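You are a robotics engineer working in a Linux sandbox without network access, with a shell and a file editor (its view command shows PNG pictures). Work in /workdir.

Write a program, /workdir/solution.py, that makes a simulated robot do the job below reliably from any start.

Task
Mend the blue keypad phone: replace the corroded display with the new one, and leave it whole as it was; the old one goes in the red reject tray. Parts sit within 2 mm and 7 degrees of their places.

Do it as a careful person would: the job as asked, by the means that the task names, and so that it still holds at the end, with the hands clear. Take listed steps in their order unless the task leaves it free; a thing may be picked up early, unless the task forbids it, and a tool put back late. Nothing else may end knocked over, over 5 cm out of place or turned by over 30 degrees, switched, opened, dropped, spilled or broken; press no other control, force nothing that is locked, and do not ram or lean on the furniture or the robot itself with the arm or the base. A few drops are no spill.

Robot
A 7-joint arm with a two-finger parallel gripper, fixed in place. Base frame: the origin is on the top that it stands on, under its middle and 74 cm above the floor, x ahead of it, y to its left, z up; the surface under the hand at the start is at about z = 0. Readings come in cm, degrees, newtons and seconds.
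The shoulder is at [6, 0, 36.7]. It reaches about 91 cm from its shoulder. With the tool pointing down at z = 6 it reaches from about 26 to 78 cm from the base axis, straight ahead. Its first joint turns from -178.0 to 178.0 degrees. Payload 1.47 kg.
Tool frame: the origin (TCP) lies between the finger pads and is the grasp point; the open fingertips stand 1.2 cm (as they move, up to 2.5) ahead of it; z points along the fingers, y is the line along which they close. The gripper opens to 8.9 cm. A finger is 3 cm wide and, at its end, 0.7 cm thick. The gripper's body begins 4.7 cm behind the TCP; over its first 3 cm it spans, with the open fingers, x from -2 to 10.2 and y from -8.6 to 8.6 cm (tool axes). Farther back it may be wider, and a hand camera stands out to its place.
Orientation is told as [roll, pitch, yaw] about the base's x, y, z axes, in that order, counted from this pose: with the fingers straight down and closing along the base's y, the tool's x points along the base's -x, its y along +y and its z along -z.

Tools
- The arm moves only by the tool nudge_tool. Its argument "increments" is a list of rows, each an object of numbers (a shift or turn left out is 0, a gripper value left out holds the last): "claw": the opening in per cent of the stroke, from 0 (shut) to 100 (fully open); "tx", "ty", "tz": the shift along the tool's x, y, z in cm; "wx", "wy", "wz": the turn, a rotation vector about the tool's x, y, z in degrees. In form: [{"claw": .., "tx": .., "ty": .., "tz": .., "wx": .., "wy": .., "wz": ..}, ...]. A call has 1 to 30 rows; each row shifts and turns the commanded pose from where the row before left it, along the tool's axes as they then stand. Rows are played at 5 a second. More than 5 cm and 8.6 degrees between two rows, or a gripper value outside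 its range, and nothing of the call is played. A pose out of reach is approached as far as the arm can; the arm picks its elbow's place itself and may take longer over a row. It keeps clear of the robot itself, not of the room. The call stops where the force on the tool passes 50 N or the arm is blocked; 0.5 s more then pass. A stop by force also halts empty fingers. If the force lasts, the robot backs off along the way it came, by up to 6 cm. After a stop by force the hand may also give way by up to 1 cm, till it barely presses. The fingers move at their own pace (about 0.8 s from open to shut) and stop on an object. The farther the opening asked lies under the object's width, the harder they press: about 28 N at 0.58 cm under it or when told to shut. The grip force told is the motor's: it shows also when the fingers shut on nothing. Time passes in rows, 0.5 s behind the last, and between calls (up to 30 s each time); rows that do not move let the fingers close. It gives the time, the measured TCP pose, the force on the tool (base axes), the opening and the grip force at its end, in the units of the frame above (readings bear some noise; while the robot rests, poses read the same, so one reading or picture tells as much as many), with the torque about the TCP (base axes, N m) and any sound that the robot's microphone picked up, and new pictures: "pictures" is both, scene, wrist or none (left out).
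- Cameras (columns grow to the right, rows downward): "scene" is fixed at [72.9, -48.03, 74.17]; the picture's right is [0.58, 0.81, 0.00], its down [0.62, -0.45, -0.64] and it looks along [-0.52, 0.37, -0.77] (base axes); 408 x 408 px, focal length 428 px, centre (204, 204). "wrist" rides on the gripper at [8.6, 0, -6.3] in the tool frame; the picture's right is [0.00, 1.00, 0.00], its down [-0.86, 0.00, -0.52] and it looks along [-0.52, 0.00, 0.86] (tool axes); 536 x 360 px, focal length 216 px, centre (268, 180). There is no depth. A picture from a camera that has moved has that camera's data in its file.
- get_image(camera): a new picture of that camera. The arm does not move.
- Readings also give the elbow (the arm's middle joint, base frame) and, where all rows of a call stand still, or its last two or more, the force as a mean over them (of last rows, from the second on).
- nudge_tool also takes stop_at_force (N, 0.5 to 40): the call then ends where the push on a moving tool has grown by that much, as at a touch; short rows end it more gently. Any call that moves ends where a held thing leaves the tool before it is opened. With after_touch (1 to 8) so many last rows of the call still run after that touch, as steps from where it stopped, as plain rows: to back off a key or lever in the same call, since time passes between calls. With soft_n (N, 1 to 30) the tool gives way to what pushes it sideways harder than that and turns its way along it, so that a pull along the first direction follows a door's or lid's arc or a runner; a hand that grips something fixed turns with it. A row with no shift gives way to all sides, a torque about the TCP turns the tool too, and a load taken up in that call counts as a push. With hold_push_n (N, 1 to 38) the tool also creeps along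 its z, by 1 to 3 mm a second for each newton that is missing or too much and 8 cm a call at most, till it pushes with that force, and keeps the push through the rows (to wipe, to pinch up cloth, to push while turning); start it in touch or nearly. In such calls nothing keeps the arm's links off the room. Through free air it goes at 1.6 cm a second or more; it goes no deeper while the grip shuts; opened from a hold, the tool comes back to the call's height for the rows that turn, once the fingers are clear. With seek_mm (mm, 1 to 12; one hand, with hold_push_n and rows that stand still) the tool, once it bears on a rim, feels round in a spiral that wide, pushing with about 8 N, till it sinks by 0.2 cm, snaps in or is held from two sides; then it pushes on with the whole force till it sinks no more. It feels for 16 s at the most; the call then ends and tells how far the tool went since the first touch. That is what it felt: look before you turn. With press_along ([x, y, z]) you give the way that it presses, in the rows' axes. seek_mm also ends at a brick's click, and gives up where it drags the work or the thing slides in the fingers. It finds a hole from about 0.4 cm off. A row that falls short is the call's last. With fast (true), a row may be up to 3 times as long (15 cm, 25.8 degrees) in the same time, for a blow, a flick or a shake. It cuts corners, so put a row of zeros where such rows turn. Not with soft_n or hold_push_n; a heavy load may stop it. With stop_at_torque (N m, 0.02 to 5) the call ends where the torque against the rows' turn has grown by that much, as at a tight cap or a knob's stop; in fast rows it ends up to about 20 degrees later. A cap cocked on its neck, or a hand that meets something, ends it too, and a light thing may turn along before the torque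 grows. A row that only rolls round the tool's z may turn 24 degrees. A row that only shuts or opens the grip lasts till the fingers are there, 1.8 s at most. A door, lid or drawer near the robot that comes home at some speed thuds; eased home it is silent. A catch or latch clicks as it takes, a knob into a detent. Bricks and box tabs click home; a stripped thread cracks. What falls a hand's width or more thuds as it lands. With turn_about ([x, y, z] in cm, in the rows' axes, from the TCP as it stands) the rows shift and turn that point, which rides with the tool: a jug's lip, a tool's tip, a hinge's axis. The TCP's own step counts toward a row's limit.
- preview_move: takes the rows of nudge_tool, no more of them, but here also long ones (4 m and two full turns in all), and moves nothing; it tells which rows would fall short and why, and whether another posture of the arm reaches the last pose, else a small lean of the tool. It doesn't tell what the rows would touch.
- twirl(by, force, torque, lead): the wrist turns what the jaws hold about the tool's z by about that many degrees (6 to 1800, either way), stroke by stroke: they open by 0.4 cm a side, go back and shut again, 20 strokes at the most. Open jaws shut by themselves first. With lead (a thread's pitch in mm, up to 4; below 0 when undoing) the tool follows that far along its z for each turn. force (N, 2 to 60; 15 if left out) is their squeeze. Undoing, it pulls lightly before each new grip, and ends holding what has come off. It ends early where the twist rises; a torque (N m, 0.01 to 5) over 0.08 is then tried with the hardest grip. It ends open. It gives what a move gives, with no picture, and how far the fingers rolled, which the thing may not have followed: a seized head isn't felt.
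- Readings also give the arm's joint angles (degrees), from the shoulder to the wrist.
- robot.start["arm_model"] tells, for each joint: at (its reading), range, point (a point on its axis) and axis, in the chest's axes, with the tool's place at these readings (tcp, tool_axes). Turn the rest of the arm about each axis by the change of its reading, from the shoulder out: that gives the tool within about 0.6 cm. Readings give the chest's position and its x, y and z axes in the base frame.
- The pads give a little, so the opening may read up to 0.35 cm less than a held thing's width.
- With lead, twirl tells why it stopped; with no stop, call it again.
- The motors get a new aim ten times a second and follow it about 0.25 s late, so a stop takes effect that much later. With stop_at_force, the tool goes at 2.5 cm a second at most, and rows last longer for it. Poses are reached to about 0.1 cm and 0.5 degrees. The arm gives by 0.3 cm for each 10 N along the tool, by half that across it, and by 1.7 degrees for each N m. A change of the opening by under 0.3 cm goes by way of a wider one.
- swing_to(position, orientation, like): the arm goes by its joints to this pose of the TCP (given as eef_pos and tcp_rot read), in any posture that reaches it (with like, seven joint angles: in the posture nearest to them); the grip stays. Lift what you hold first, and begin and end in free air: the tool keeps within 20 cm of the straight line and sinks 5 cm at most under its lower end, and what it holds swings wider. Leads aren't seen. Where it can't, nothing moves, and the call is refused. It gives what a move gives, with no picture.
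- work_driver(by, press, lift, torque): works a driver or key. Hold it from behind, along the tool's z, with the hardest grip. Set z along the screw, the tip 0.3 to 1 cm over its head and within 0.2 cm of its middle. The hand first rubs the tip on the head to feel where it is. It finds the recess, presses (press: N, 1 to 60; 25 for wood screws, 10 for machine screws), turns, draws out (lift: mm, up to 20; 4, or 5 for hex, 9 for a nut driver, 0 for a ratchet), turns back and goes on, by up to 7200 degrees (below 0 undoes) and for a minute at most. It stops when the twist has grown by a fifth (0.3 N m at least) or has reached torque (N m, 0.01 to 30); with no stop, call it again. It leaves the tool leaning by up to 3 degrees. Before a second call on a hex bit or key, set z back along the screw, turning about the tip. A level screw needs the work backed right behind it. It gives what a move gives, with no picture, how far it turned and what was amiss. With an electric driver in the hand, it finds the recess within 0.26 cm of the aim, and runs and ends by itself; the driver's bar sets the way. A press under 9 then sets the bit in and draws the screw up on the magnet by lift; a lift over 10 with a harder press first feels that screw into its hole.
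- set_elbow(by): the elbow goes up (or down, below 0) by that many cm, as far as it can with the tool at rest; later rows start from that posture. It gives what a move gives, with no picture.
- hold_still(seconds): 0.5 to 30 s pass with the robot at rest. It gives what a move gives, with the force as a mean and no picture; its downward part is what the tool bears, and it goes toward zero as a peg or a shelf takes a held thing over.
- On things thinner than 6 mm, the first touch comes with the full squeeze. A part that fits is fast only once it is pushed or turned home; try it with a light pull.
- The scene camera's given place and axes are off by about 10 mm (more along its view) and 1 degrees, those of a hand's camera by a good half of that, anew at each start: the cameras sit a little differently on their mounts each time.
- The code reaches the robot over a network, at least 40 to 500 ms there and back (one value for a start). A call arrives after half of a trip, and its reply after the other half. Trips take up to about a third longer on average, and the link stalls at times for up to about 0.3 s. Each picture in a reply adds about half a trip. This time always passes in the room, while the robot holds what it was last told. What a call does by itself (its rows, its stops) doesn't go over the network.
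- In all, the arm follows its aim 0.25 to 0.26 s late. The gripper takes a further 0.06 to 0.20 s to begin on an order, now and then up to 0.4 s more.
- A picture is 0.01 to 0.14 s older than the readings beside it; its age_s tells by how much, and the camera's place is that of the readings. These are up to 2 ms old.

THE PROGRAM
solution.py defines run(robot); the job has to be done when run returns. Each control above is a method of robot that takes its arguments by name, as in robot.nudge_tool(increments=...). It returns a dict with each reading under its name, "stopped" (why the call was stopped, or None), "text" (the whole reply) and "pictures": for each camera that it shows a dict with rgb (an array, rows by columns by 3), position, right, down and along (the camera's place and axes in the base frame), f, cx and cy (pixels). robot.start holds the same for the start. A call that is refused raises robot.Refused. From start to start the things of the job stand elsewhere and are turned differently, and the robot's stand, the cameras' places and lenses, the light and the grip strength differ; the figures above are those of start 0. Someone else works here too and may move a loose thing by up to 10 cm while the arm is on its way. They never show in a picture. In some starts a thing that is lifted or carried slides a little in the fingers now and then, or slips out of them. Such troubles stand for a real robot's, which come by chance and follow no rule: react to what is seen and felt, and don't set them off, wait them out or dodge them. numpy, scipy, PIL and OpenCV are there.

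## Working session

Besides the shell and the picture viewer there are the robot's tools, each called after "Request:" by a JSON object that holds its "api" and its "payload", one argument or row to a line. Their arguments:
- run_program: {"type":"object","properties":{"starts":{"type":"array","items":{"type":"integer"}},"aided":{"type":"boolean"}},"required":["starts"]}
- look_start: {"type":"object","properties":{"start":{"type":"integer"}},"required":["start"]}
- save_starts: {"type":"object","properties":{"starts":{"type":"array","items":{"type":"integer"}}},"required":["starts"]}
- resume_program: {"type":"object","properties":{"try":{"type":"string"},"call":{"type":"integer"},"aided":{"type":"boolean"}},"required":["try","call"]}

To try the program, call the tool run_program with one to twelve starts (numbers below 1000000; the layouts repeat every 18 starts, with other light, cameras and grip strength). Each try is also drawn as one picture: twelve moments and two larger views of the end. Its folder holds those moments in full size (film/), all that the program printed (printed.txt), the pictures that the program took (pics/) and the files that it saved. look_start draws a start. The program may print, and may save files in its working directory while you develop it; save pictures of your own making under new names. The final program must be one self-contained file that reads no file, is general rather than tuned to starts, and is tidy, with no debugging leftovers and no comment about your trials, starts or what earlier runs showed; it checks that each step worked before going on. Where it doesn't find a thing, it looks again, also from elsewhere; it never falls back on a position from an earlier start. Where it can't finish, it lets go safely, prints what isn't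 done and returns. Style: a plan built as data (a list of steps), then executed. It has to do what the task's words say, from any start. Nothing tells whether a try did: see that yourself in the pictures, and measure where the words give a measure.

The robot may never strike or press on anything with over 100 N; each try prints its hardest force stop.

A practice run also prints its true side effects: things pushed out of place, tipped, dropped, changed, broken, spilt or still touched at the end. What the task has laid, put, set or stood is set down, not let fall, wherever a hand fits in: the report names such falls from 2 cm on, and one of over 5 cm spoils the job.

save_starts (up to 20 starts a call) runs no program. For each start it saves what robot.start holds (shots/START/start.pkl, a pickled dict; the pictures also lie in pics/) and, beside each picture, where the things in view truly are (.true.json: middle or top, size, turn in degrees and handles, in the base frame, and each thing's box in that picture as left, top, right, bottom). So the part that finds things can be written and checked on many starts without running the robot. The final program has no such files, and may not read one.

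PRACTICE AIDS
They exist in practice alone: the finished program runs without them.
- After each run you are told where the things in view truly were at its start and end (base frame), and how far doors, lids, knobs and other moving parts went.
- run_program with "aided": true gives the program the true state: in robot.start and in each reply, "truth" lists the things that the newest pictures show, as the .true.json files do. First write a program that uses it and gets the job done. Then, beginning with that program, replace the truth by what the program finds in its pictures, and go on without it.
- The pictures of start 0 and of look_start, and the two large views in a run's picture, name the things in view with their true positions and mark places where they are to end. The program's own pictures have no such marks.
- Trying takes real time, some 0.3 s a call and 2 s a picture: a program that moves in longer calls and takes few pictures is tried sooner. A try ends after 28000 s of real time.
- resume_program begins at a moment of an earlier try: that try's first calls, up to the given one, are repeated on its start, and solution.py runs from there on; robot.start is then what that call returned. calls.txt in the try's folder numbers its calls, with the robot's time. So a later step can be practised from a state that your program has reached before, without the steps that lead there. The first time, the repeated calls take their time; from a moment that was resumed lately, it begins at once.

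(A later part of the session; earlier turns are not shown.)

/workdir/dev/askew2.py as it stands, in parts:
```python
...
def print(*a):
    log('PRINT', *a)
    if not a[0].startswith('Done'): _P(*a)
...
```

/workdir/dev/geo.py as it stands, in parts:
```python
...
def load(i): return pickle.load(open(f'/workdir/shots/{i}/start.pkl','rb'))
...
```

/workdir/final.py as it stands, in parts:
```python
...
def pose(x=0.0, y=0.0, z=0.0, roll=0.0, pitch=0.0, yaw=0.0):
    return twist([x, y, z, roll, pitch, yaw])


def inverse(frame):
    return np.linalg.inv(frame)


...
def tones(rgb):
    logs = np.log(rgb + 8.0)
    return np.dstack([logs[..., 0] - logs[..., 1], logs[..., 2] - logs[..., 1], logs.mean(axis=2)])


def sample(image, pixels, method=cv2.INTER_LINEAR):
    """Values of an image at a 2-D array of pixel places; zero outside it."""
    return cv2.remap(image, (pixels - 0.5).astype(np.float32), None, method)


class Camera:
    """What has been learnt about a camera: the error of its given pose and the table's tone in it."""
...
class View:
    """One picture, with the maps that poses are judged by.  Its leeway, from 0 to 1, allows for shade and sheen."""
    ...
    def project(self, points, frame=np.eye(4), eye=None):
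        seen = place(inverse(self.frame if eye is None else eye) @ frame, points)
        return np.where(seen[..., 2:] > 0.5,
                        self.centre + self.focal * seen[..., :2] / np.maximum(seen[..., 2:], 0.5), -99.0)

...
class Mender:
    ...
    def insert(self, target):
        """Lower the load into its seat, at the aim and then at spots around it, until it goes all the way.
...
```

View /workdir/runs/074_start202/film.png

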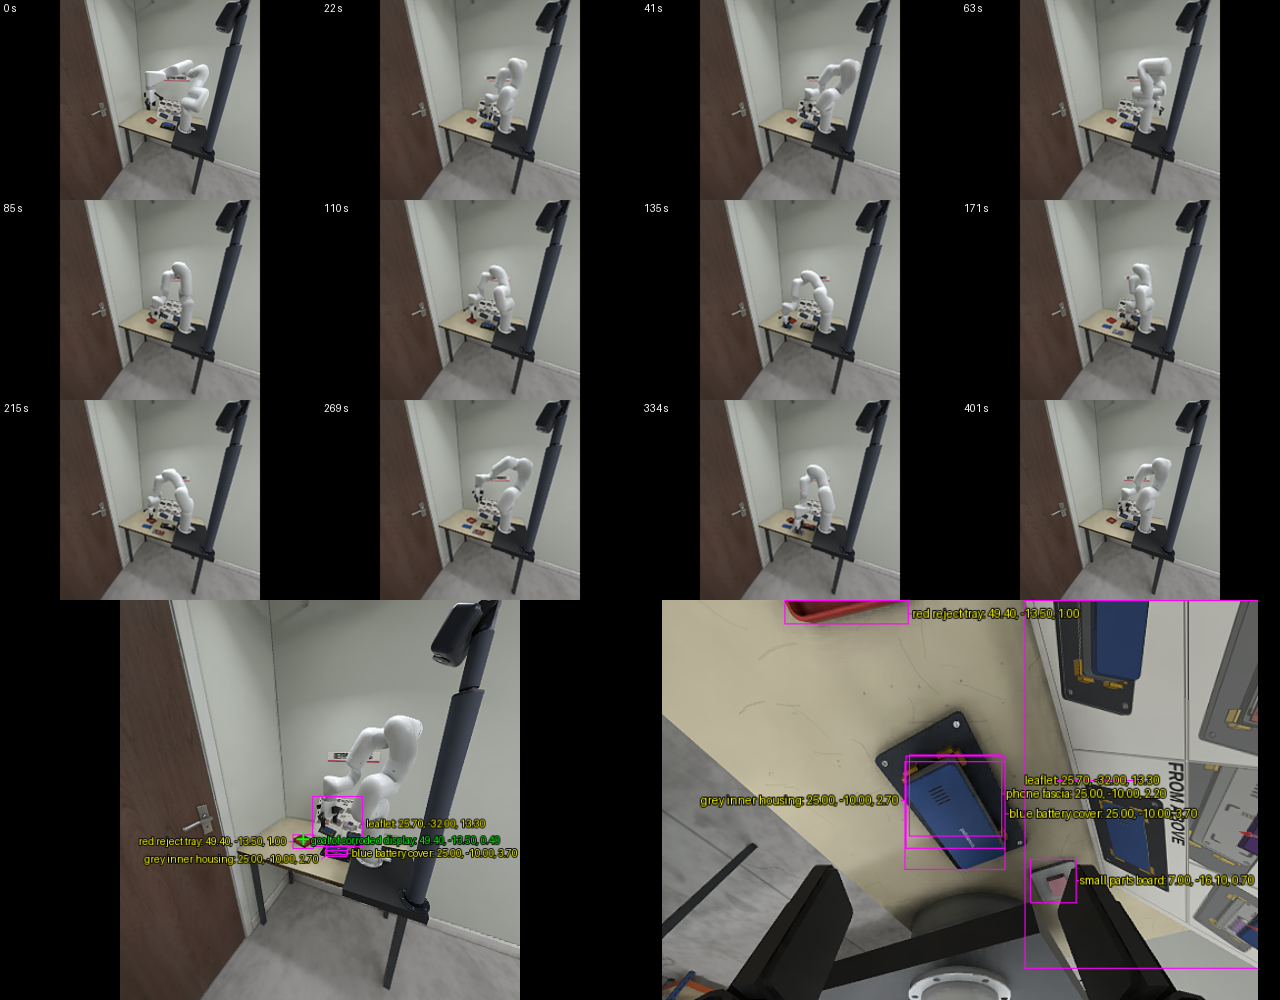

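```bash
cd /workdir; ls runs/074_start202 runs/074_start202/film; ls runs/074_start202/pics | tr '\n' ' '; head -5 runs/074_start202/calls.txt | cut -c1-200
```

```text
runs/074_start202:
calls.txt
film
film.png
pics
printed.txt
solution.py

runs/074_start202/film:
00_0s.png
01_22s.png
02_41s.png
03_63s.png
04_85s.png
05_110s.png
06_135s.png
07_171s.png
08_215s.png
09_269s.png
10_334s.png
11_401s.png
000_scene.json 000_scene.png 000_wrist.json 000_wrist.png 014_wrist.json 014_wrist.png 018_wrist.json 018_wrist.png 025_wrist.json 025_wrist.png 032_wrist.json 032_wrist.png 039_wrist.json 039_wrist.png 040_scene.json 040_scene.png 048_wrist.json 048_wrist.png 054_wrist.json 054_wrist.png 065_wrist.json 065_wrist.png 081_wrist.json 081_wrist.png 082_scene.json 082_scene.png 101_wrist.json 101_wrist.png 112_wrist.json 112_wrist.png 119_wrist.json 119_wrist.png 127_wrist.json 127_wrist.png 135_wrist.json 135_wrist.png 149_wrist.json 149_wrist.png 156_wrist.json 156_wrist.png 161_wrist.json 161_wrist.png 174_wrist.json 174_wrist.png 180_wrist.json 180_wrist.png 185_wrist.json 185_wrist.png 196_wrist.json 196_wrist.png 202_wrist.json 202_wrist.png 210_wrist.json 210_wrist.png 219_wrist.json 219_wrist.png 223_wrist.json 223_wrist.png 238_wrist.json 238_wrist.png 260_wrist.json 260_wrist.png 276_wrist.json 276_wrist.png 287_wrist.json 287_wrist.png 292_wrist.json 292_wrist.png 294_wrist.json 294_wrist.png 300_wrist.json 300_wrist.png 314_wrist.json 314_wrist.png 322_wrist.json 322_wrist.png 324_wrist.json 324_wrist.png 325_wrist.json 325_wrist.png 331_wrist.json 331_wrist.png 343_wrist.json 343_wrist.png 351_wrist.json 351_wrist.png 354_wrist.json 354_wrist.png 366_wrist.json 366_wrist.png 380_wrist.json 380_wrist.png 390_wrist.json 390_wrist.png 392_wrist.json 392_wrist.png 1 2.6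 s nudge_tool
2 3.9 s nudge_tool
3 5.2 s set_elbow
4 6.5 s nudge_tool
5 7.9 s nudge_tool
```

```bash
cd /workdir; python -c "
from PIL import Image
names=['223','294','324','354']
im=Image.new('RGB',(1072,720))
for i,n in enumerate(names): im.paste(Image.open(f'runs/074_start202/pics/{n}_wrist.png'),(536*(i%2),360*(i//2)))
im.save('/tmp/m202.png')"
```

```text
(no output)
```

View /tmp/m202.png

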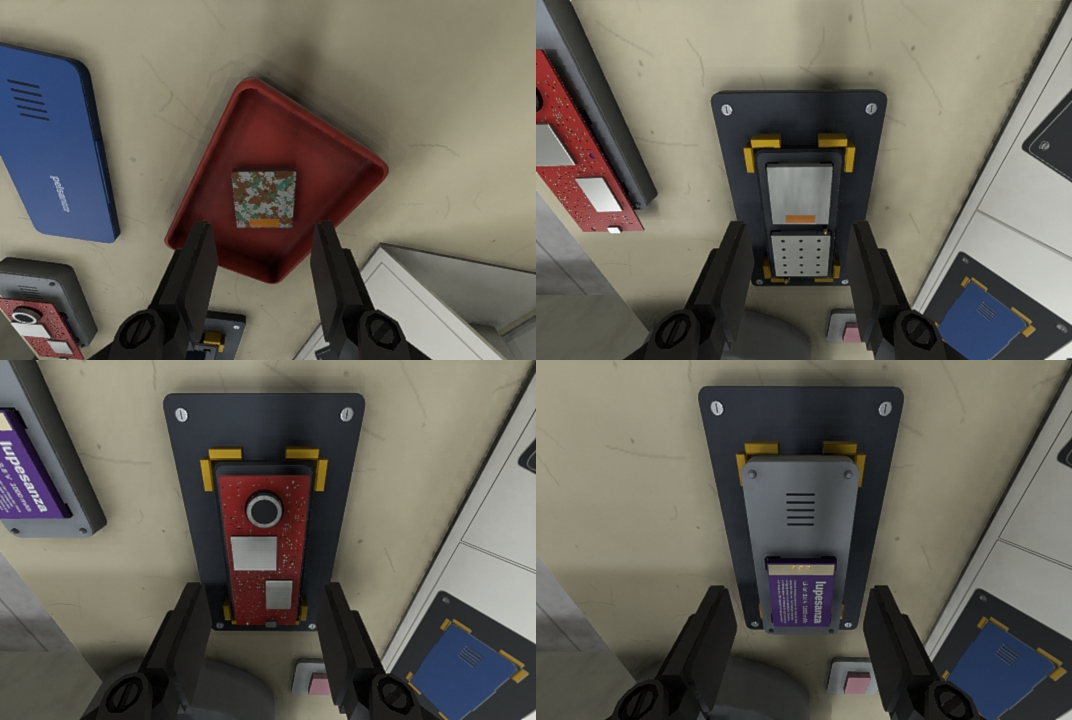

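Request:
{"api": "run_program", "payload": {
  "starts": [212,213,214,215,216,217,226,1000,2001,3002,4003,5004]
}}

```text
start 212: the program ran to its end; ended at 421 s after 329 calls; force stops 0; side effects: none; picture: runs/075_start212/film.png
truly, at the start (base frame, cm): new display middle [3.0, -18.1, 1.6], turned 104.0 degrees; grey inner housing middle [14.1, -28.3, 2.7], turned 135.0 degrees; blue battery cover middle [14.1, -28.3, 3.7], turned 135.0 degrees; tray top [35.2, -40.3, 0.4], turned 144.0 degrees; red reject tray middle [35.2, -40.3, 1.0], turned 144.0 degrees; small parts board middle [3.0, -18.1, 0.7], turned 104.0 degrees; leaflet middle [-4.0, -41.7, 13.3], turned 136.0 degrees
truly, at the end (base frame, cm): grey inner housing middle [14.1, -28.3, 2.7], turned 135.0 degrees; blue battery cover middle [14.1, -28.3, 3.7], turned 135.0 degrees; corroded display middle [35.2, -40.3, 0.7], turned 144.0 degrees; tray top [35.2, -40.3, 0.4], turned 144.0 degrees; small parts board middle [3.0, -18.1, 0.7], turned 104.0 degrees; leaflet middle [-4.0, -41.7, 13.3], turned 136.0 degrees; red reject tray middle [35.2, -40.3, 1.0], turned 144.0 degrees
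Done: find the phone.
Done: measure the phone and the room around it.
Done: find the new display.
Done: find the reject tray.
Done: take off the battery cover.
Done: take out the inner housing with the battery.
Done: lift out the circuit board.
Done: put the corroded display in the reject tray.
Done: seat the new display.
Done: put the circuit board back on its pins.
Done: see that the speaker lies in its ring.
Done: snap the inner housing back.
Done: snap the battery cover back.
Done: move the hand clear.

start 213: the program ran to its end; ended at 463 s after 299 calls; force stops 0; side effects: none; picture: runs/075_start213/film.png
truly, at the start (base frame, cm): new display middle [1.2, -18.1, 1.6], turned 132.0 degrees; grey inner housing middle [17.7, -24.7, 2.7], turned 135.0 degrees; blue battery cover middle [17.7, -24.7, 3.7], turned 135.0 degrees; tray top [36.6, -41.1, 0.4], turned 151.0 degrees; red reject tray middle [36.6, -41.1, 1.0], turned 151.0 degrees; leaflet middle [1.9, -40.4, 13.3], turned 135.0 degrees; small parts board middle [1.2, -18.1, 0.7], turned 132.0 degrees
truly, at the end (base frame, cm): grey inner housing middle [17.7, -24.7, 2.7], turned 135.0 degrees; blue battery cover middle [17.7, -24.7, 3.7], turned 135.0 degrees; corroded display middle [36.6, -41.1, 0.7], turned 120.0 degrees; tray top [36.6, -41.1, 0.4], turned 151.0 degrees; leaflet middle [1.9, -40.4, 13.3], turned 135.0 degrees; small parts board middle [1.2, -18.1, 0.7], turned 132.0 degrees; red reject tray middle [36.6, -41.1, 1.0], turned 151.0 degrees
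Done: find the phone.
Done: measure the phone and the room around it.
Done: find the new display.
Done: find the reject tray.
Done: take off the battery cover.
Done: take out the inner housing with the battery.
Done: lift out the circuit board.
Done: put the corroded display in the reject tray.
Done: seat the new display.
Done: put the circuit board back on its pins.
Done: see that the speaker lies in its ring.
Done: snap the inner housing back.
Done: snap the battery cover back.
Done: move the hand clear.

start 214: the program ran to its end; ended at 341 s after 309 calls; force stops 0; side effects: none; picture: runs/075_start214/film.png
truly, at the start (base frame, cm): new display middle [56.5, 7.8, 1.6], turned -32.0 degrees; phone fascia middle [35.0, 10.0, 2.2], turned 0.0 degrees; grey inner housing middle [35.0, 10.0, 2.7], turned 0.0 degrees; blue battery cover middle [35.0, 10.0, 3.7], turned 0.0 degrees; tray top [16.5, 14.2, 0.4], turned 15.0 degrees; leaflet middle [35.0, 32.4, 13.3], turned 0.0 degrees; small parts board middle [56.5, 7.8, 0.7], turned -32.0 degrees; red reject tray middle [16.5, 14.2, 1.0], turned 15.0 degrees
truly, at the end (base frame, cm): phone fascia middle [35.0, 10.0, 2.2], turned 0.0 degrees; grey inner housing middle [35.0, 10.0, 2.7], turned 0.0 degrees; blue battery cover middle [35.0, 10.0, 3.7], turned 0.0 degrees; corroded display middle [16.5, 14.1, 0.7], turned 15.0 degrees; tray top [16.5, 14.2, 0.4], turned 15.0 degrees; leaflet middle [35.0, 32.4, 13.3], turned 0.0 degrees; red reject tray middle [16.5, 14.2, 1.0], turned 15.0 degrees; small parts board middle [56.5, 7.8, 0.7], turned -32.0 degrees
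Done: find the phone.
Done: measure the phone and the room around it.
Done: find the new display.
Done: find the reject tray.
Done: take off the battery cover.
Done: take out the inner housing with the battery.
Done: lift out the circuit board.
Done: put the corroded display in the reject tray.
Done: seat the new display.
Done: put the circuit board back on its pins.
Done: see that the speaker lies in its ring.
Done: snap the inner housing back.
Done: snap the battery cover back.
Done: move the hand clear.

start 215: the program ran to its end; ended at 421 s after 371 calls; force stops 0; side effects: none; picture: runs/075_start215/film.png
truly, at the start (base frame, cm): new display middle [16.7, -5.6, 1.6], turned -141.0 degrees; phone fascia middle [30.0, -5.0, 2.2], turned 180.0 degrees; grey inner housing middle [30.0, -5.0, 2.7], turned 180.0 degrees; blue battery cover middle [30.0, -5.0, 3.7], turned 180.0 degrees; tray top [52.8, 1.4, 0.4], turned -145.0 degrees; red reject tray middle [52.8, 1.4, 1.0], turned -145.0 degrees; leaflet middle [29.9, -27.0, 13.3], turned 179.0 degrees; small parts board middle [16.6, -5.6, 0.7], turned -141.0 degrees
truly, at the end (base frame, cm): phone fascia middle [30.0, -5.0, 2.2], turned 180.0 degrees; grey inner housing middle [30.0, -5.0, 2.7], turned -180.0 degrees; blue battery cover middle [30.0, -5.0, 3.7], turned 180.0 degrees; corroded display middle [52.8, 1.2, 0.7], turned -174.0 degrees; tray top [52.8, 1.4, 0.4], turned -145.0 degrees; leaflet middle [29.9, -27.0, 13.3], turned 179.0 degrees; small parts board middle [16.6, -5.6, 0.7], turned -141.0 degrees; red reject tray middle [52.8, 1.4, 1.0], turned -145.0 degrees
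Done: find the phone.
Done: measure the phone and the room around it.
Done: find the new display.
Done: find the reject tray.
Done: take off the battery cover.
Trying again: the part slipped out of the fingers.
Done: take out the inner housing with the battery.
Done: lift out the circuit board.
Done: put the corroded display in the reject tray.
Trying again: the new display is not where it was.
Done: seat the new display.
Done: put the circuit board back on its pins.
Done: see that the speaker lies in its ring.
Done: snap the inner housing back.
Done: snap the battery cover back.
Done: move the hand clear.

start 216: the program ran to its end; ended at 798 s after 663 calls; force stops 0; side effects: none; picture: runs/075_start216/film.png
truly, at the start (base frame, cm): new display middle [54.2, -9.5, 1.6], turned 17.0 degrees; phone fascia middle [35.0, -10.0, 2.2], turned 0.0 degrees; grey inner housing middle [35.0, -10.0, 2.7], turned 0.0 degrees; blue battery cover middle [35.0, -10.0, 3.7], turned 0.0 degrees; tray top [16.5, -15.5, 0.4], turned -7.0 degrees; red reject tray middle [16.5, -15.5, 1.0], turned -7.0 degrees
truly, at the end (base frame, cm): phone fascia middle [35.0, -10.0, 2.2], turned 0.0 degrees; grey inner housing middle [35.0, -10.0, 2.7], turned 0.0 degrees; blue battery cover middle [35.0, -10.0, 3.7], turned 0.0 degrees; corroded display middle [16.1, -15.8, 0.7], turned -7.0 degrees; tray top [16.5, -15.5, 0.4], turned -7.0 degrees; leaflet middle [36.0, 11.2, 13.3], turned 0.0 degrees; small parts board middle [54.2, -9.5, 0.7], turned 17.0 degrees; red reject tray middle [16.5, -15.5, 1.0], turned -7.0 degrees
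Done: find the phone.
Done: measure the phone and the room around it.
Done: find the new display.
Done: find the reject tray.
Done: take off the battery cover.
Done: take out the inner housing with the battery.
Done: lift out the circuit board.
Done: put the corroded display in the reject tray.
Done: seat the new display.
Trying again: the part slipped out of the fingers.
Trying again: the fingers did not close on the circuit board.
Trying again: the fingers did not close on the circuit board.
Trying again: there is no way to take hold of the circuit board.
Trying again: there is no way to take hold of the circuit board.
Done: put the circuit board back on its pins.
Done: see that the speaker lies in its ring.
Trying again: the part slipped out of the fingers.
Trying again: the part is no longer between the fingers.
Trying again: the circuit board has slid too far in the fingers.
Done: snap the inner housing back.
Done: snap the battery cover back.
Done: move the hand clear.

start 217: the program ran to its end; ended at 502 s after 410 calls; force stops 0; side effects: none; picture: runs/075_start217/film.png
truly, at the start (base frame, cm): new display middle [6.0, -16.9, 1.6], turned 163.0 degrees; grey inner housing middle [17.7, -24.7, 2.7], turned 135.0 degrees; blue battery cover middle [17.7, -24.7, 3.7], turned 135.0 degrees; tray top [33.6, -44.7, 0.4], turned 114.0 degrees
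truly, at the end (base frame, cm): grey inner housing middle [17.7, -24.7, 2.7], turned 135.0 degrees; blue battery cover middle [17.7, -24.7, 3.7], turned 135.0 degrees; corroded display middle [33.5, -45.0, 0.7], turned 145.0 degrees; tray top [33.6, -44.7, 0.4], turned 114.0 degrees; small parts board middle [6.0, -16.9, 0.7], turned 163.0 degrees; leaflet middle [1.9, -40.6, 13.3], turned 135.0 degrees; red reject tray middle [33.6, -44.7, 1.0], turned 114.0 degrees
Done: find the phone.
Done: measure the phone and the room around it.
Done: find the new display.
Done: find the reject tray.
Done: take off the battery cover.
Trying again: the part slipped out of the fingers.
Done: take out the inner housing with the battery.
Done: lift out the circuit board.
Done: put the corroded display in the reject tray.
Trying again: the part slipped out of the fingers.
Done: seat the new display.
Done: put the circuit board back on its pins.
Done: see that the speaker lies in its ring.
Done: snap the inner housing back.
Done: snap the battery cover back.
Done: move the hand clear.

start 226: the program ran to its end; ended at 319 s after 293 calls; force stops 0; side effects: none; picture: runs/075_start226/film.png
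truly, at the start (base frame, cm): new display middle [18.1, 2.0, 1.6], turned -104.0 degrees; phone fascia middle [24.7, 17.7, 2.2], turned -135.0 degrees; grey inner housing middle [24.7, 17.7, 2.7], turned -135.0 degrees; blue battery cover middle [24.7, 17.7, 3.7], turned -135.0 degrees; tray top [37.7, 37.7, 0.4], turned -112.0 degrees; red reject tray middle [37.7, 37.7, 1.0], turned -112.0 degrees
truly, at the end (base frame, cm): phone fascia middle [24.7, 17.7, 2.2], turned -135.0 degrees; grey inner housing middle [24.7, 17.7, 2.7], turned -135.0 degrees; blue battery cover middle [24.7, 17.7, 3.7], turned -135.0 degrees; corroded display middle [37.6, 37.6, 0.7], turned -142.0 degrees; tray top [37.7, 37.7, 0.4], turned -112.0 degrees; leaflet middle [40.6, 1.9, 13.3], turned -135.0 degrees; small parts board middle [18.1, 2.0, 0.7], turned -104.0 degrees; red reject tray middle [37.7, 37.7, 1.0], turned -112.0 degrees
Done: find the phone.
Done: measure the phone and the room around it.
Done: find the new display.
Done: find the reject tray.
Done: take off the battery cover.
Done: take out the inner housing with the battery.
Done: lift out the circuit board.
Done: put the corroded display in the reject tray.
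Done: seat the new display.
Done: put the circuit board back on its pins.
Done: see that the speaker lies in its ring.
Done: snap the inner housing back.
Done: snap the battery cover back.
Done: move the hand clear.

start 1000: the program ran to its end; ended at 360 s after 313 calls; force stops 0; side effects: none; picture: runs/075_start1000/film.png
truly, at the start (base frame, cm): new display middle [18.1, 2.0, 1.6], turned -104.0 degrees; grey inner housing middle [24.7, 17.7, 2.7], turned -135.0 degrees; blue battery cover middle [24.7, 17.7, 3.7], turned -135.0 degrees; tray top [37.7, 37.7, 0.4], turned -112.0 degrees; red reject tray middle [37.7, 37.7, 1.0], turned -112.0 degrees; leaflet middle [40.6, 1.9, 13.3], turned -135.0 degrees
truly, at the end (base frame, cm): grey inner housing middle [24.7, 17.7, 2.7], turned -135.0 degrees; blue battery cover middle [24.7, 17.7, 3.7], turned -135.0 degrees; corroded display middle [37.7, 38.0, 0.7], turned -142.0 degrees; tray top [37.7, 37.7, 0.4], turned -112.0 degrees; leaflet middle [40.6, 1.9, 13.3], turned -135.0 degrees; small parts board middle [18.1, 2.0, 0.7], turned -104.0 degrees; red reject tray middle [37.7, 37.7, 1.0], turned -112.0 degrees
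Done: find the phone.
Done: measure the phone and the room around it.
Done: find the new display.
Done: find the reject tray.
Done: take off the battery cover.
Done: take out the inner housing with the battery.
Done: lift out the circuit board.
Done: put the corroded display in the reject tray.
Done: seat the new display.
Done: put the circuit board back on its pins.
Done: see that the speaker lies in its ring.
Done: snap the inner housing back.
Done: snap the battery cover back.
Done: move the hand clear.

start 2001: the program ran to its end; ended at 420 s after 313 calls; force stops 0; side effects: none; picture: runs/075_start2001/film.png
truly, at the start (base frame, cm): new display middle [-4.5, -16.7, 1.6], turned 120.0 degrees; phone fascia middle [10.6, -24.7, 2.2], turned 135.0 degrees; grey inner housing middle [10.6, -24.7, 2.7], turned 135.0 degrees; blue battery cover middle [10.6, -24.7, 3.7], turned 135.0 degrees; tray top [25.2, -35.2, 0.4], turned 106.0 degrees; red reject tray middle [25.2, -35.2, 1.0], turned 106.0 degrees; leaflet middle [-4.4, -40.3, 13.3], turned 135.0 degrees
truly, at the end (base frame, cm): phone fascia middle [10.6, -24.7, 2.2], turned 135.0 degrees; grey inner housing middle [10.6, -24.7, 2.7], turned 135.0 degrees; blue battery cover middle [10.6, -24.7, 3.7], turned 135.0 degrees; corroded display middle [25.4, -35.3, 0.7], turned 137.0 degrees; tray top [25.2, -35.2, 0.4], turned 106.0 degrees; leaflet middle [-4.4, -40.3, 13.3], turned 135.0 degrees; red reject tray middle [25.2, -35.2, 1.0], turned 106.0 degrees; small parts board middle [-4.5, -16.7, 0.7], turned 120.0 degrees
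Done: find the phone.
Done: measure the phone and the room around it.
Done: find the new display.
Done: find the reject tray.
Done: take off the battery cover.
Done: take out the inner housing with the battery.
Done: lift out the circuit board.
Done: put the corroded display in the reject tray.
Done: seat the new display.
Done: put the circuit board back on its pins.
Done: see that the speaker lies in its ring.
Done: snap the inner housing back.
Done: snap the battery cover back.
Done: move the hand clear.

start 3002: the program ran to its end; ended at 346 s after 296 calls; force stops 0; side effects: none; picture: runs/075_start3002/film.png
truly, at the start (base frame, cm): new display middle [3.0, -18.1, 1.6], turned 104.0 degrees; phone fascia middle [14.1, -28.3, 2.2], turned 135.0 degrees; grey inner housing middle [14.1, -28.3, 2.7], turned 135.0 degrees; blue battery cover middle [14.1, -28.3, 3.7], turned 135.0 degrees; tray top [35.2, -40.3, 0.4], turned 144.0 degrees; red reject tray middle [35.2, -40.3, 1.0], turned 144.0 degrees; leaflet middle [-4.0, -41.7, 13.3], turned 136.0 degrees; small parts board middle [3.0, -18.1, 0.7], turned 104.0 degrees
truly, at the end (base frame, cm): phone fascia middle [14.1, -28.3, 2.2], turned 135.0 degrees; grey inner housing middle [14.1, -28.3, 2.7], turned 135.0 degrees; blue battery cover middle [14.1, -28.3, 3.7], turned 135.0 degrees; corroded display middle [35.3, -40.5, 0.7], turned 144.0 degrees; tray top [35.2, -40.3, 0.4], turned 144.0 degrees; small parts board middle [3.0, -18.1, 0.7], turned 104.0 degrees; leaflet middle [-4.0, -41.7, 13.3], turned 136.0 degrees; red reject tray middle [35.2, -40.3, 1.0], turned 144.0 degrees
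Done: find the phone.
Done: measure the phone and the room around it.
Done: find the new display.
Done: find the reject tray.
Done: take off the battery cover.
Done: take out the inner housing with the battery.
Done: lift out the circuit board.
Done: put the corroded display in the reject tray.
Done: seat the new display.
Done: put the circuit board back on its pins.
Done: see that the speaker lies in its ring.
Done: snap the inner housing back.
Done: snap the battery cover back.
Done: move the hand clear.

start 4003: the program ran to its end; ended at 500 s after 561 calls; force stops 0; side effects: none; picture: runs/075_start4003/film.png
truly, at the start (base frame, cm): new display middle [-2.7, -19.6, 1.6], turned 163.0 degrees; phone fascia middle [10.6, -24.7, 2.2], turned 135.0 degrees; grey inner housing middle [10.6, -24.7, 2.7], turned 135.0 degrees; blue battery cover middle [10.6, -24.7, 3.7], turned 135.0 degrees; tray top [27.5, -44.9, 0.4], turned 123.0 degrees; leaflet middle [0.2, -44.7, 13.3], turned 135.0 degrees; red reject tray middle [27.5, -44.9, 1.0], turned 123.0 degrees; small parts board middle [-2.7, -19.6, 0.7], turned 163.0 degrees
truly, at the end (base frame, cm): phone fascia middle [10.6, -24.7, 2.2], turned 135.0 degrees; grey inner housing middle [10.6, -24.7, 2.7], turned 135.0 degrees; blue battery cover middle [10.6, -24.7, 3.7], turned 135.0 degrees; corroded display middle [27.5, -44.9, 0.7], turned 122.0 degrees; tray top [27.5, -44.9, 0.4], turned 123.0 degrees; leaflet middle [0.2, -44.7, 13.3], turned 135.0 degrees; small parts board middle [-2.7, -19.6, 0.7], turned 163.0 degrees; red reject tray middle [27.5, -44.9, 1.0], turned 123.0 degrees
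Done: find the phone.
Done: measure the phone and the room around it.
Done: find the new display.
Done: find the reject tray.
Done: take off the battery cover.
Done: take out the inner housing with the battery.
Done: lift out the circuit board.
Done: put the corroded display in the reject tray.
Trying again: the fingers did not get down beside the new display.
Trying again: the fingers did not get down beside the new display.
Done: seat the new display.
Done: put the circuit board back on its pins.
Done: see that the speaker lies in its ring.
Done: snap the inner housing back.
Done: snap the battery cover back.
Done: move the hand clear.

start 5004: the program ran to its end; ended at 304 s after 282 calls; force stops 0; side effects: none; picture: runs/075_start5004/film.png
truly, at the start (base frame, cm): new display middle [54.2, -9.5, 1.6], turned 17.0 degrees; phone fascia middle [35.0, -10.0, 2.2], turned 0.0 degrees; grey inner housing middle [35.0, -10.0, 2.7], turned 0.0 degrees; blue battery cover middle [35.0, -10.0, 3.7], turned 0.0 degrees; tray top [16.5, -15.5, 0.4], turned -7.0 degrees; red reject tray middle [16.5, -15.5, 1.0], turned -7.0 degrees; small parts board middle [54.2, -9.5, 0.7], turned 17.0 degrees
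truly, at the end (base frame, cm): phone fascia middle [35.0, -10.0, 2.2], turned 0.0 degrees; grey inner housing middle [35.0, -10.0, 2.7], turned 0.0 degrees; blue battery cover middle [35.0, -10.0, 3.7], turned 0.0 degrees; corroded display middle [16.5, -15.7, 0.7], turned -7.0 degrees; tray top [16.5, -15.5, 0.4], turned -7.0 degrees; leaflet middle [36.0, 11.2, 13.3], turned 0.0 degrees; small parts board middle [54.2, -9.5, 0.7], turned 17.0 degrees; red reject tray middle [16.5, -15.5, 1.0], turned -7.0 degrees
Done: find the phone.
Done: measure the phone and the room around it.
Done: find the new display.
Done: find the reject tray.
Done: take off the battery cover.
Done: take out the inner housing with the battery.
Done: lift out the circuit board.
Done: put the corroded display in the reject tray.
Done: seat the new display.
Done: put the circuit board back on its pins.
Done: see that the speaker lies in its ring.
Done: snap the inner housing back.
Done: snap the battery cover back.
Done: move the hand clear.
```

```bash
cd /workdir; cat runs/075_start216/pics/$(ls runs/075_start216/pics | grep wrist.json | sed -n 5p); cat > dev/layers.py <<'EOF'
"""montage of the last picture of each layer in the phone: python dev/layers.py out.png run..."""
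import sys, glob, json, re, os
sys.path.insert(0, '/workdir')
from final import *
from PIL import Image
PH = {0:(35,-10,0),1:(17.7,-24.7,135),2:(10.6,-24.7,135),3:(10.6,-24.7,135),4:(25,-10,180),5:(10.6,-24.7,135),6:(24.7,10.6,-135),7:(10.6,-24.7,135),8:(17.7,-24.7,135),
      9:(24.7,17.7,-135),10:(24.7,17.7,-135),11:(10,-35,-90),12:(17.7,-24.7,135),13:(17.7,-24.7,135),14:(14.1,-28.3,135),15:(17.7,-24.7,135),16:(35,10,0),17:(30,-5,180)}
cells = []
for run in sys.argv[2:]:
    n = int(run.split('start')[1]); x, y, yaw = PH[n % 18]; P = pose(x, y, 0, yaw=yaw)
    best = {}
    for f in sorted(glob.glob(f'{run}/pics/*_wrist.png'), key=lambda f: int(os.path.basename(f).split('_')[0])):
        j = json.load(open(f[:-3] + 'json')); j['rgb'] = np.array(Image.open(f).convert('RGB'))
        v = View(j, Camera(), 0.5)
        eye = inverse(P) @ v.frame
        if np.linalg.norm(eye[:2, 3]) > 11 or eye[2, 3] > 17.5 or abs(eye[1, 3]) > 2.5 or eye[2, 3] < 13.3: continue
        def crop(z):
            g = np.dstack([*np.meshgrid(np.linspace(-3.6, 3.6, 96), np.linspace(-6.9, 6.9, 184))][::-1] + [np.full((184, 96), z)])
            return sample(j['rgb'], v.project(g.reshape(-1, 3), P).reshape(184, 96, 2))
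        c = crop(2.6).astype(float); t = tones(c)
        red = ((t[..., 0] > 0.5) & (t[..., 1] > -0.35))[20:160, 22:74].mean(); purple = ((t[..., 0] > 0.12) & (t[..., 1] > 0.1))[90:160, 22:74].mean(); blue = (t[..., 0] < -0.2)[20:160, 22:74].mean()
        k = 3 if blue > 0.5 else 2 if purple > 0.15 else 1 if red > 0.25 else 0
        best[k] = (crop([2.4, 2.6, 3.4, 4.0][k]), os.path.basename(f).split('_')[0])
    row = []
    for k in range(3):
        im, name = best.get(k, (np.zeros((184, 96, 3), np.uint8), '-'))
        im = np.vstack([np.zeros((16, 96, 3), np.uint8), im]); cv2.putText(im, f'{n}:{name}', (2, 12), 0, 0.42, (255, 255, 0), 1); row.append(im)
    cells.append(np.hstack(row + [np.full((200, 10, 3), 255, np.uint8)]))
while len(cells) % 4: cells.append(np.zeros_like(cells[0]))
Image.fromarray(np.vstack([np.hstack(cells[i:i + 4]) for i in range(0, len(cells), 4)])).save(sys.argv[1])
EOF
python dev/layers.py /tmp/l1.png $(ls -d runs/074_start* runs/075_start* | grep -v start208)
```

```text
{"position": [45.39, -12.98, 15.16], "right": [-0.3121, -0.9501, -0.0038], "down": [-0.8109, 0.2643, 0.5222], "along": [-0.495, 0.1661, -0.8529], "f": 215.7, "cx": 268.0, "cy": 180.0, "age_s": 0.027}
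```

View /tmp/l1.png

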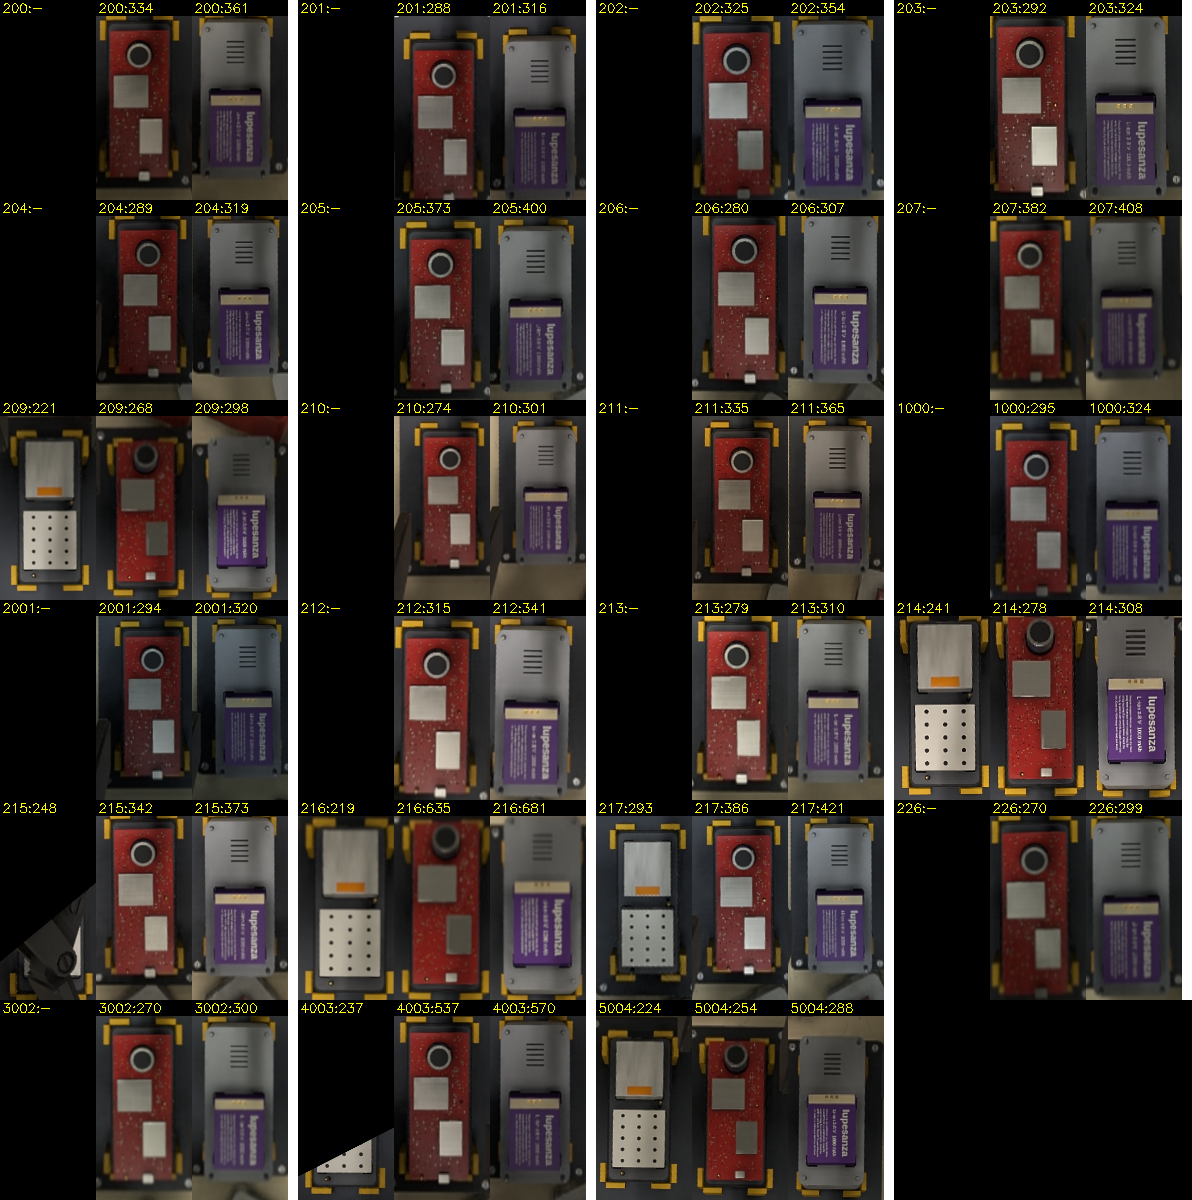

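```bash
cd /workdir; sed -i 's/eye\[:2, 3\]) > 11 /eye[:2, 3]) > 13 /; s/for k in range(3):/for k in map(int, os.environ.get("L", "012")):/; s/% 4: /% W: /; s/i + 4\]) for i in range(0, len(cells), 4)/i + W]) for i in range(0, len(cells), W)/; s/^cells = \[\]/cells, W = [], 12 \/\/ len(os.environ.get("L", "012"))/' dev/layers.py; L=0 python dev/layers.py /tmp/l1.png $(ls -d runs/074_start* runs/075_start* | grep -v start208)
python - <<'EOF'
from PIL import Image, ImageDraw
import glob, os
fs=sorted(glob.glob('/workdir/runs/075_start216/pics/*_wrist.png'))
fs=[f for f in fs if int(os.path.basename(f)[:3])>219]
print(len(fs))
fs=fs[::2][:30]
im=Image.new('RGB',(268*5,180*6+400))
for i,f in enumerate(fs):
    a=Image.open(f).resize((268,180)); ImageDraw.Draw(a).text((3,3),os.path.basename(f)[:3],fill='yellow'); im.paste(a,(268*(i%5),400+180*(i//5)))
im.paste(Image.open('/tmp/l1.png'),(0,0))
im.save('/tmp/m216.png')
EOF
```

```text
57
```

View /tmp/m216.png

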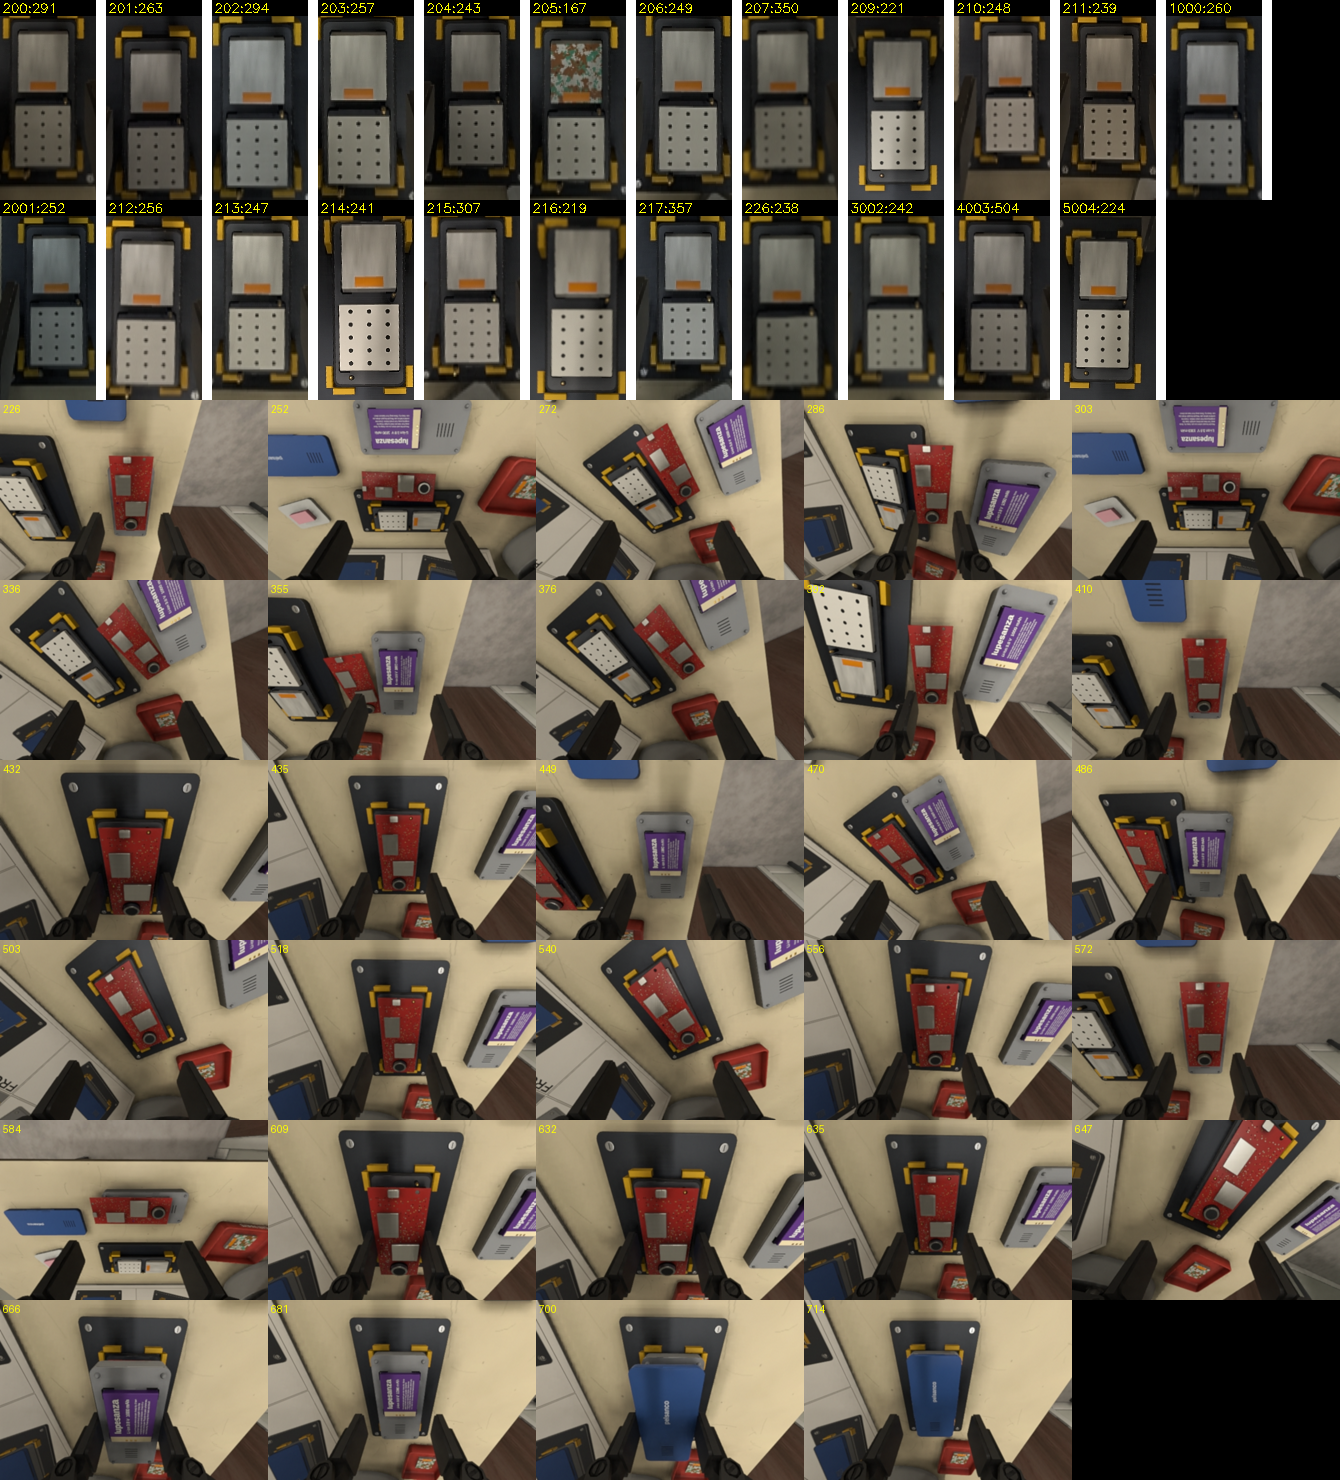

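```bash
cd /workdir; python - <<'EOF'
from PIL import Image, ImageDraw
import glob, os
fs=sorted(glob.glob('/workdir/runs/074_start205/pics/*_wrist.png'))
fs=[f for f in fs if 300<int(os.path.basename(f)[:3])<372][-8:]
im=Image.new('RGB',(268*4,180*2))
for i,f in enumerate(fs):
    a=Image.open(f).resize((268,180)); ImageDraw.Draw(a).text((3,3),os.path.basename(f)[:3],fill='yellow'); im.paste(a,(268*(i%4),180*(i//4)))
im.save('/tmp/m205.png')
EOF
```

```text
(no output)
```

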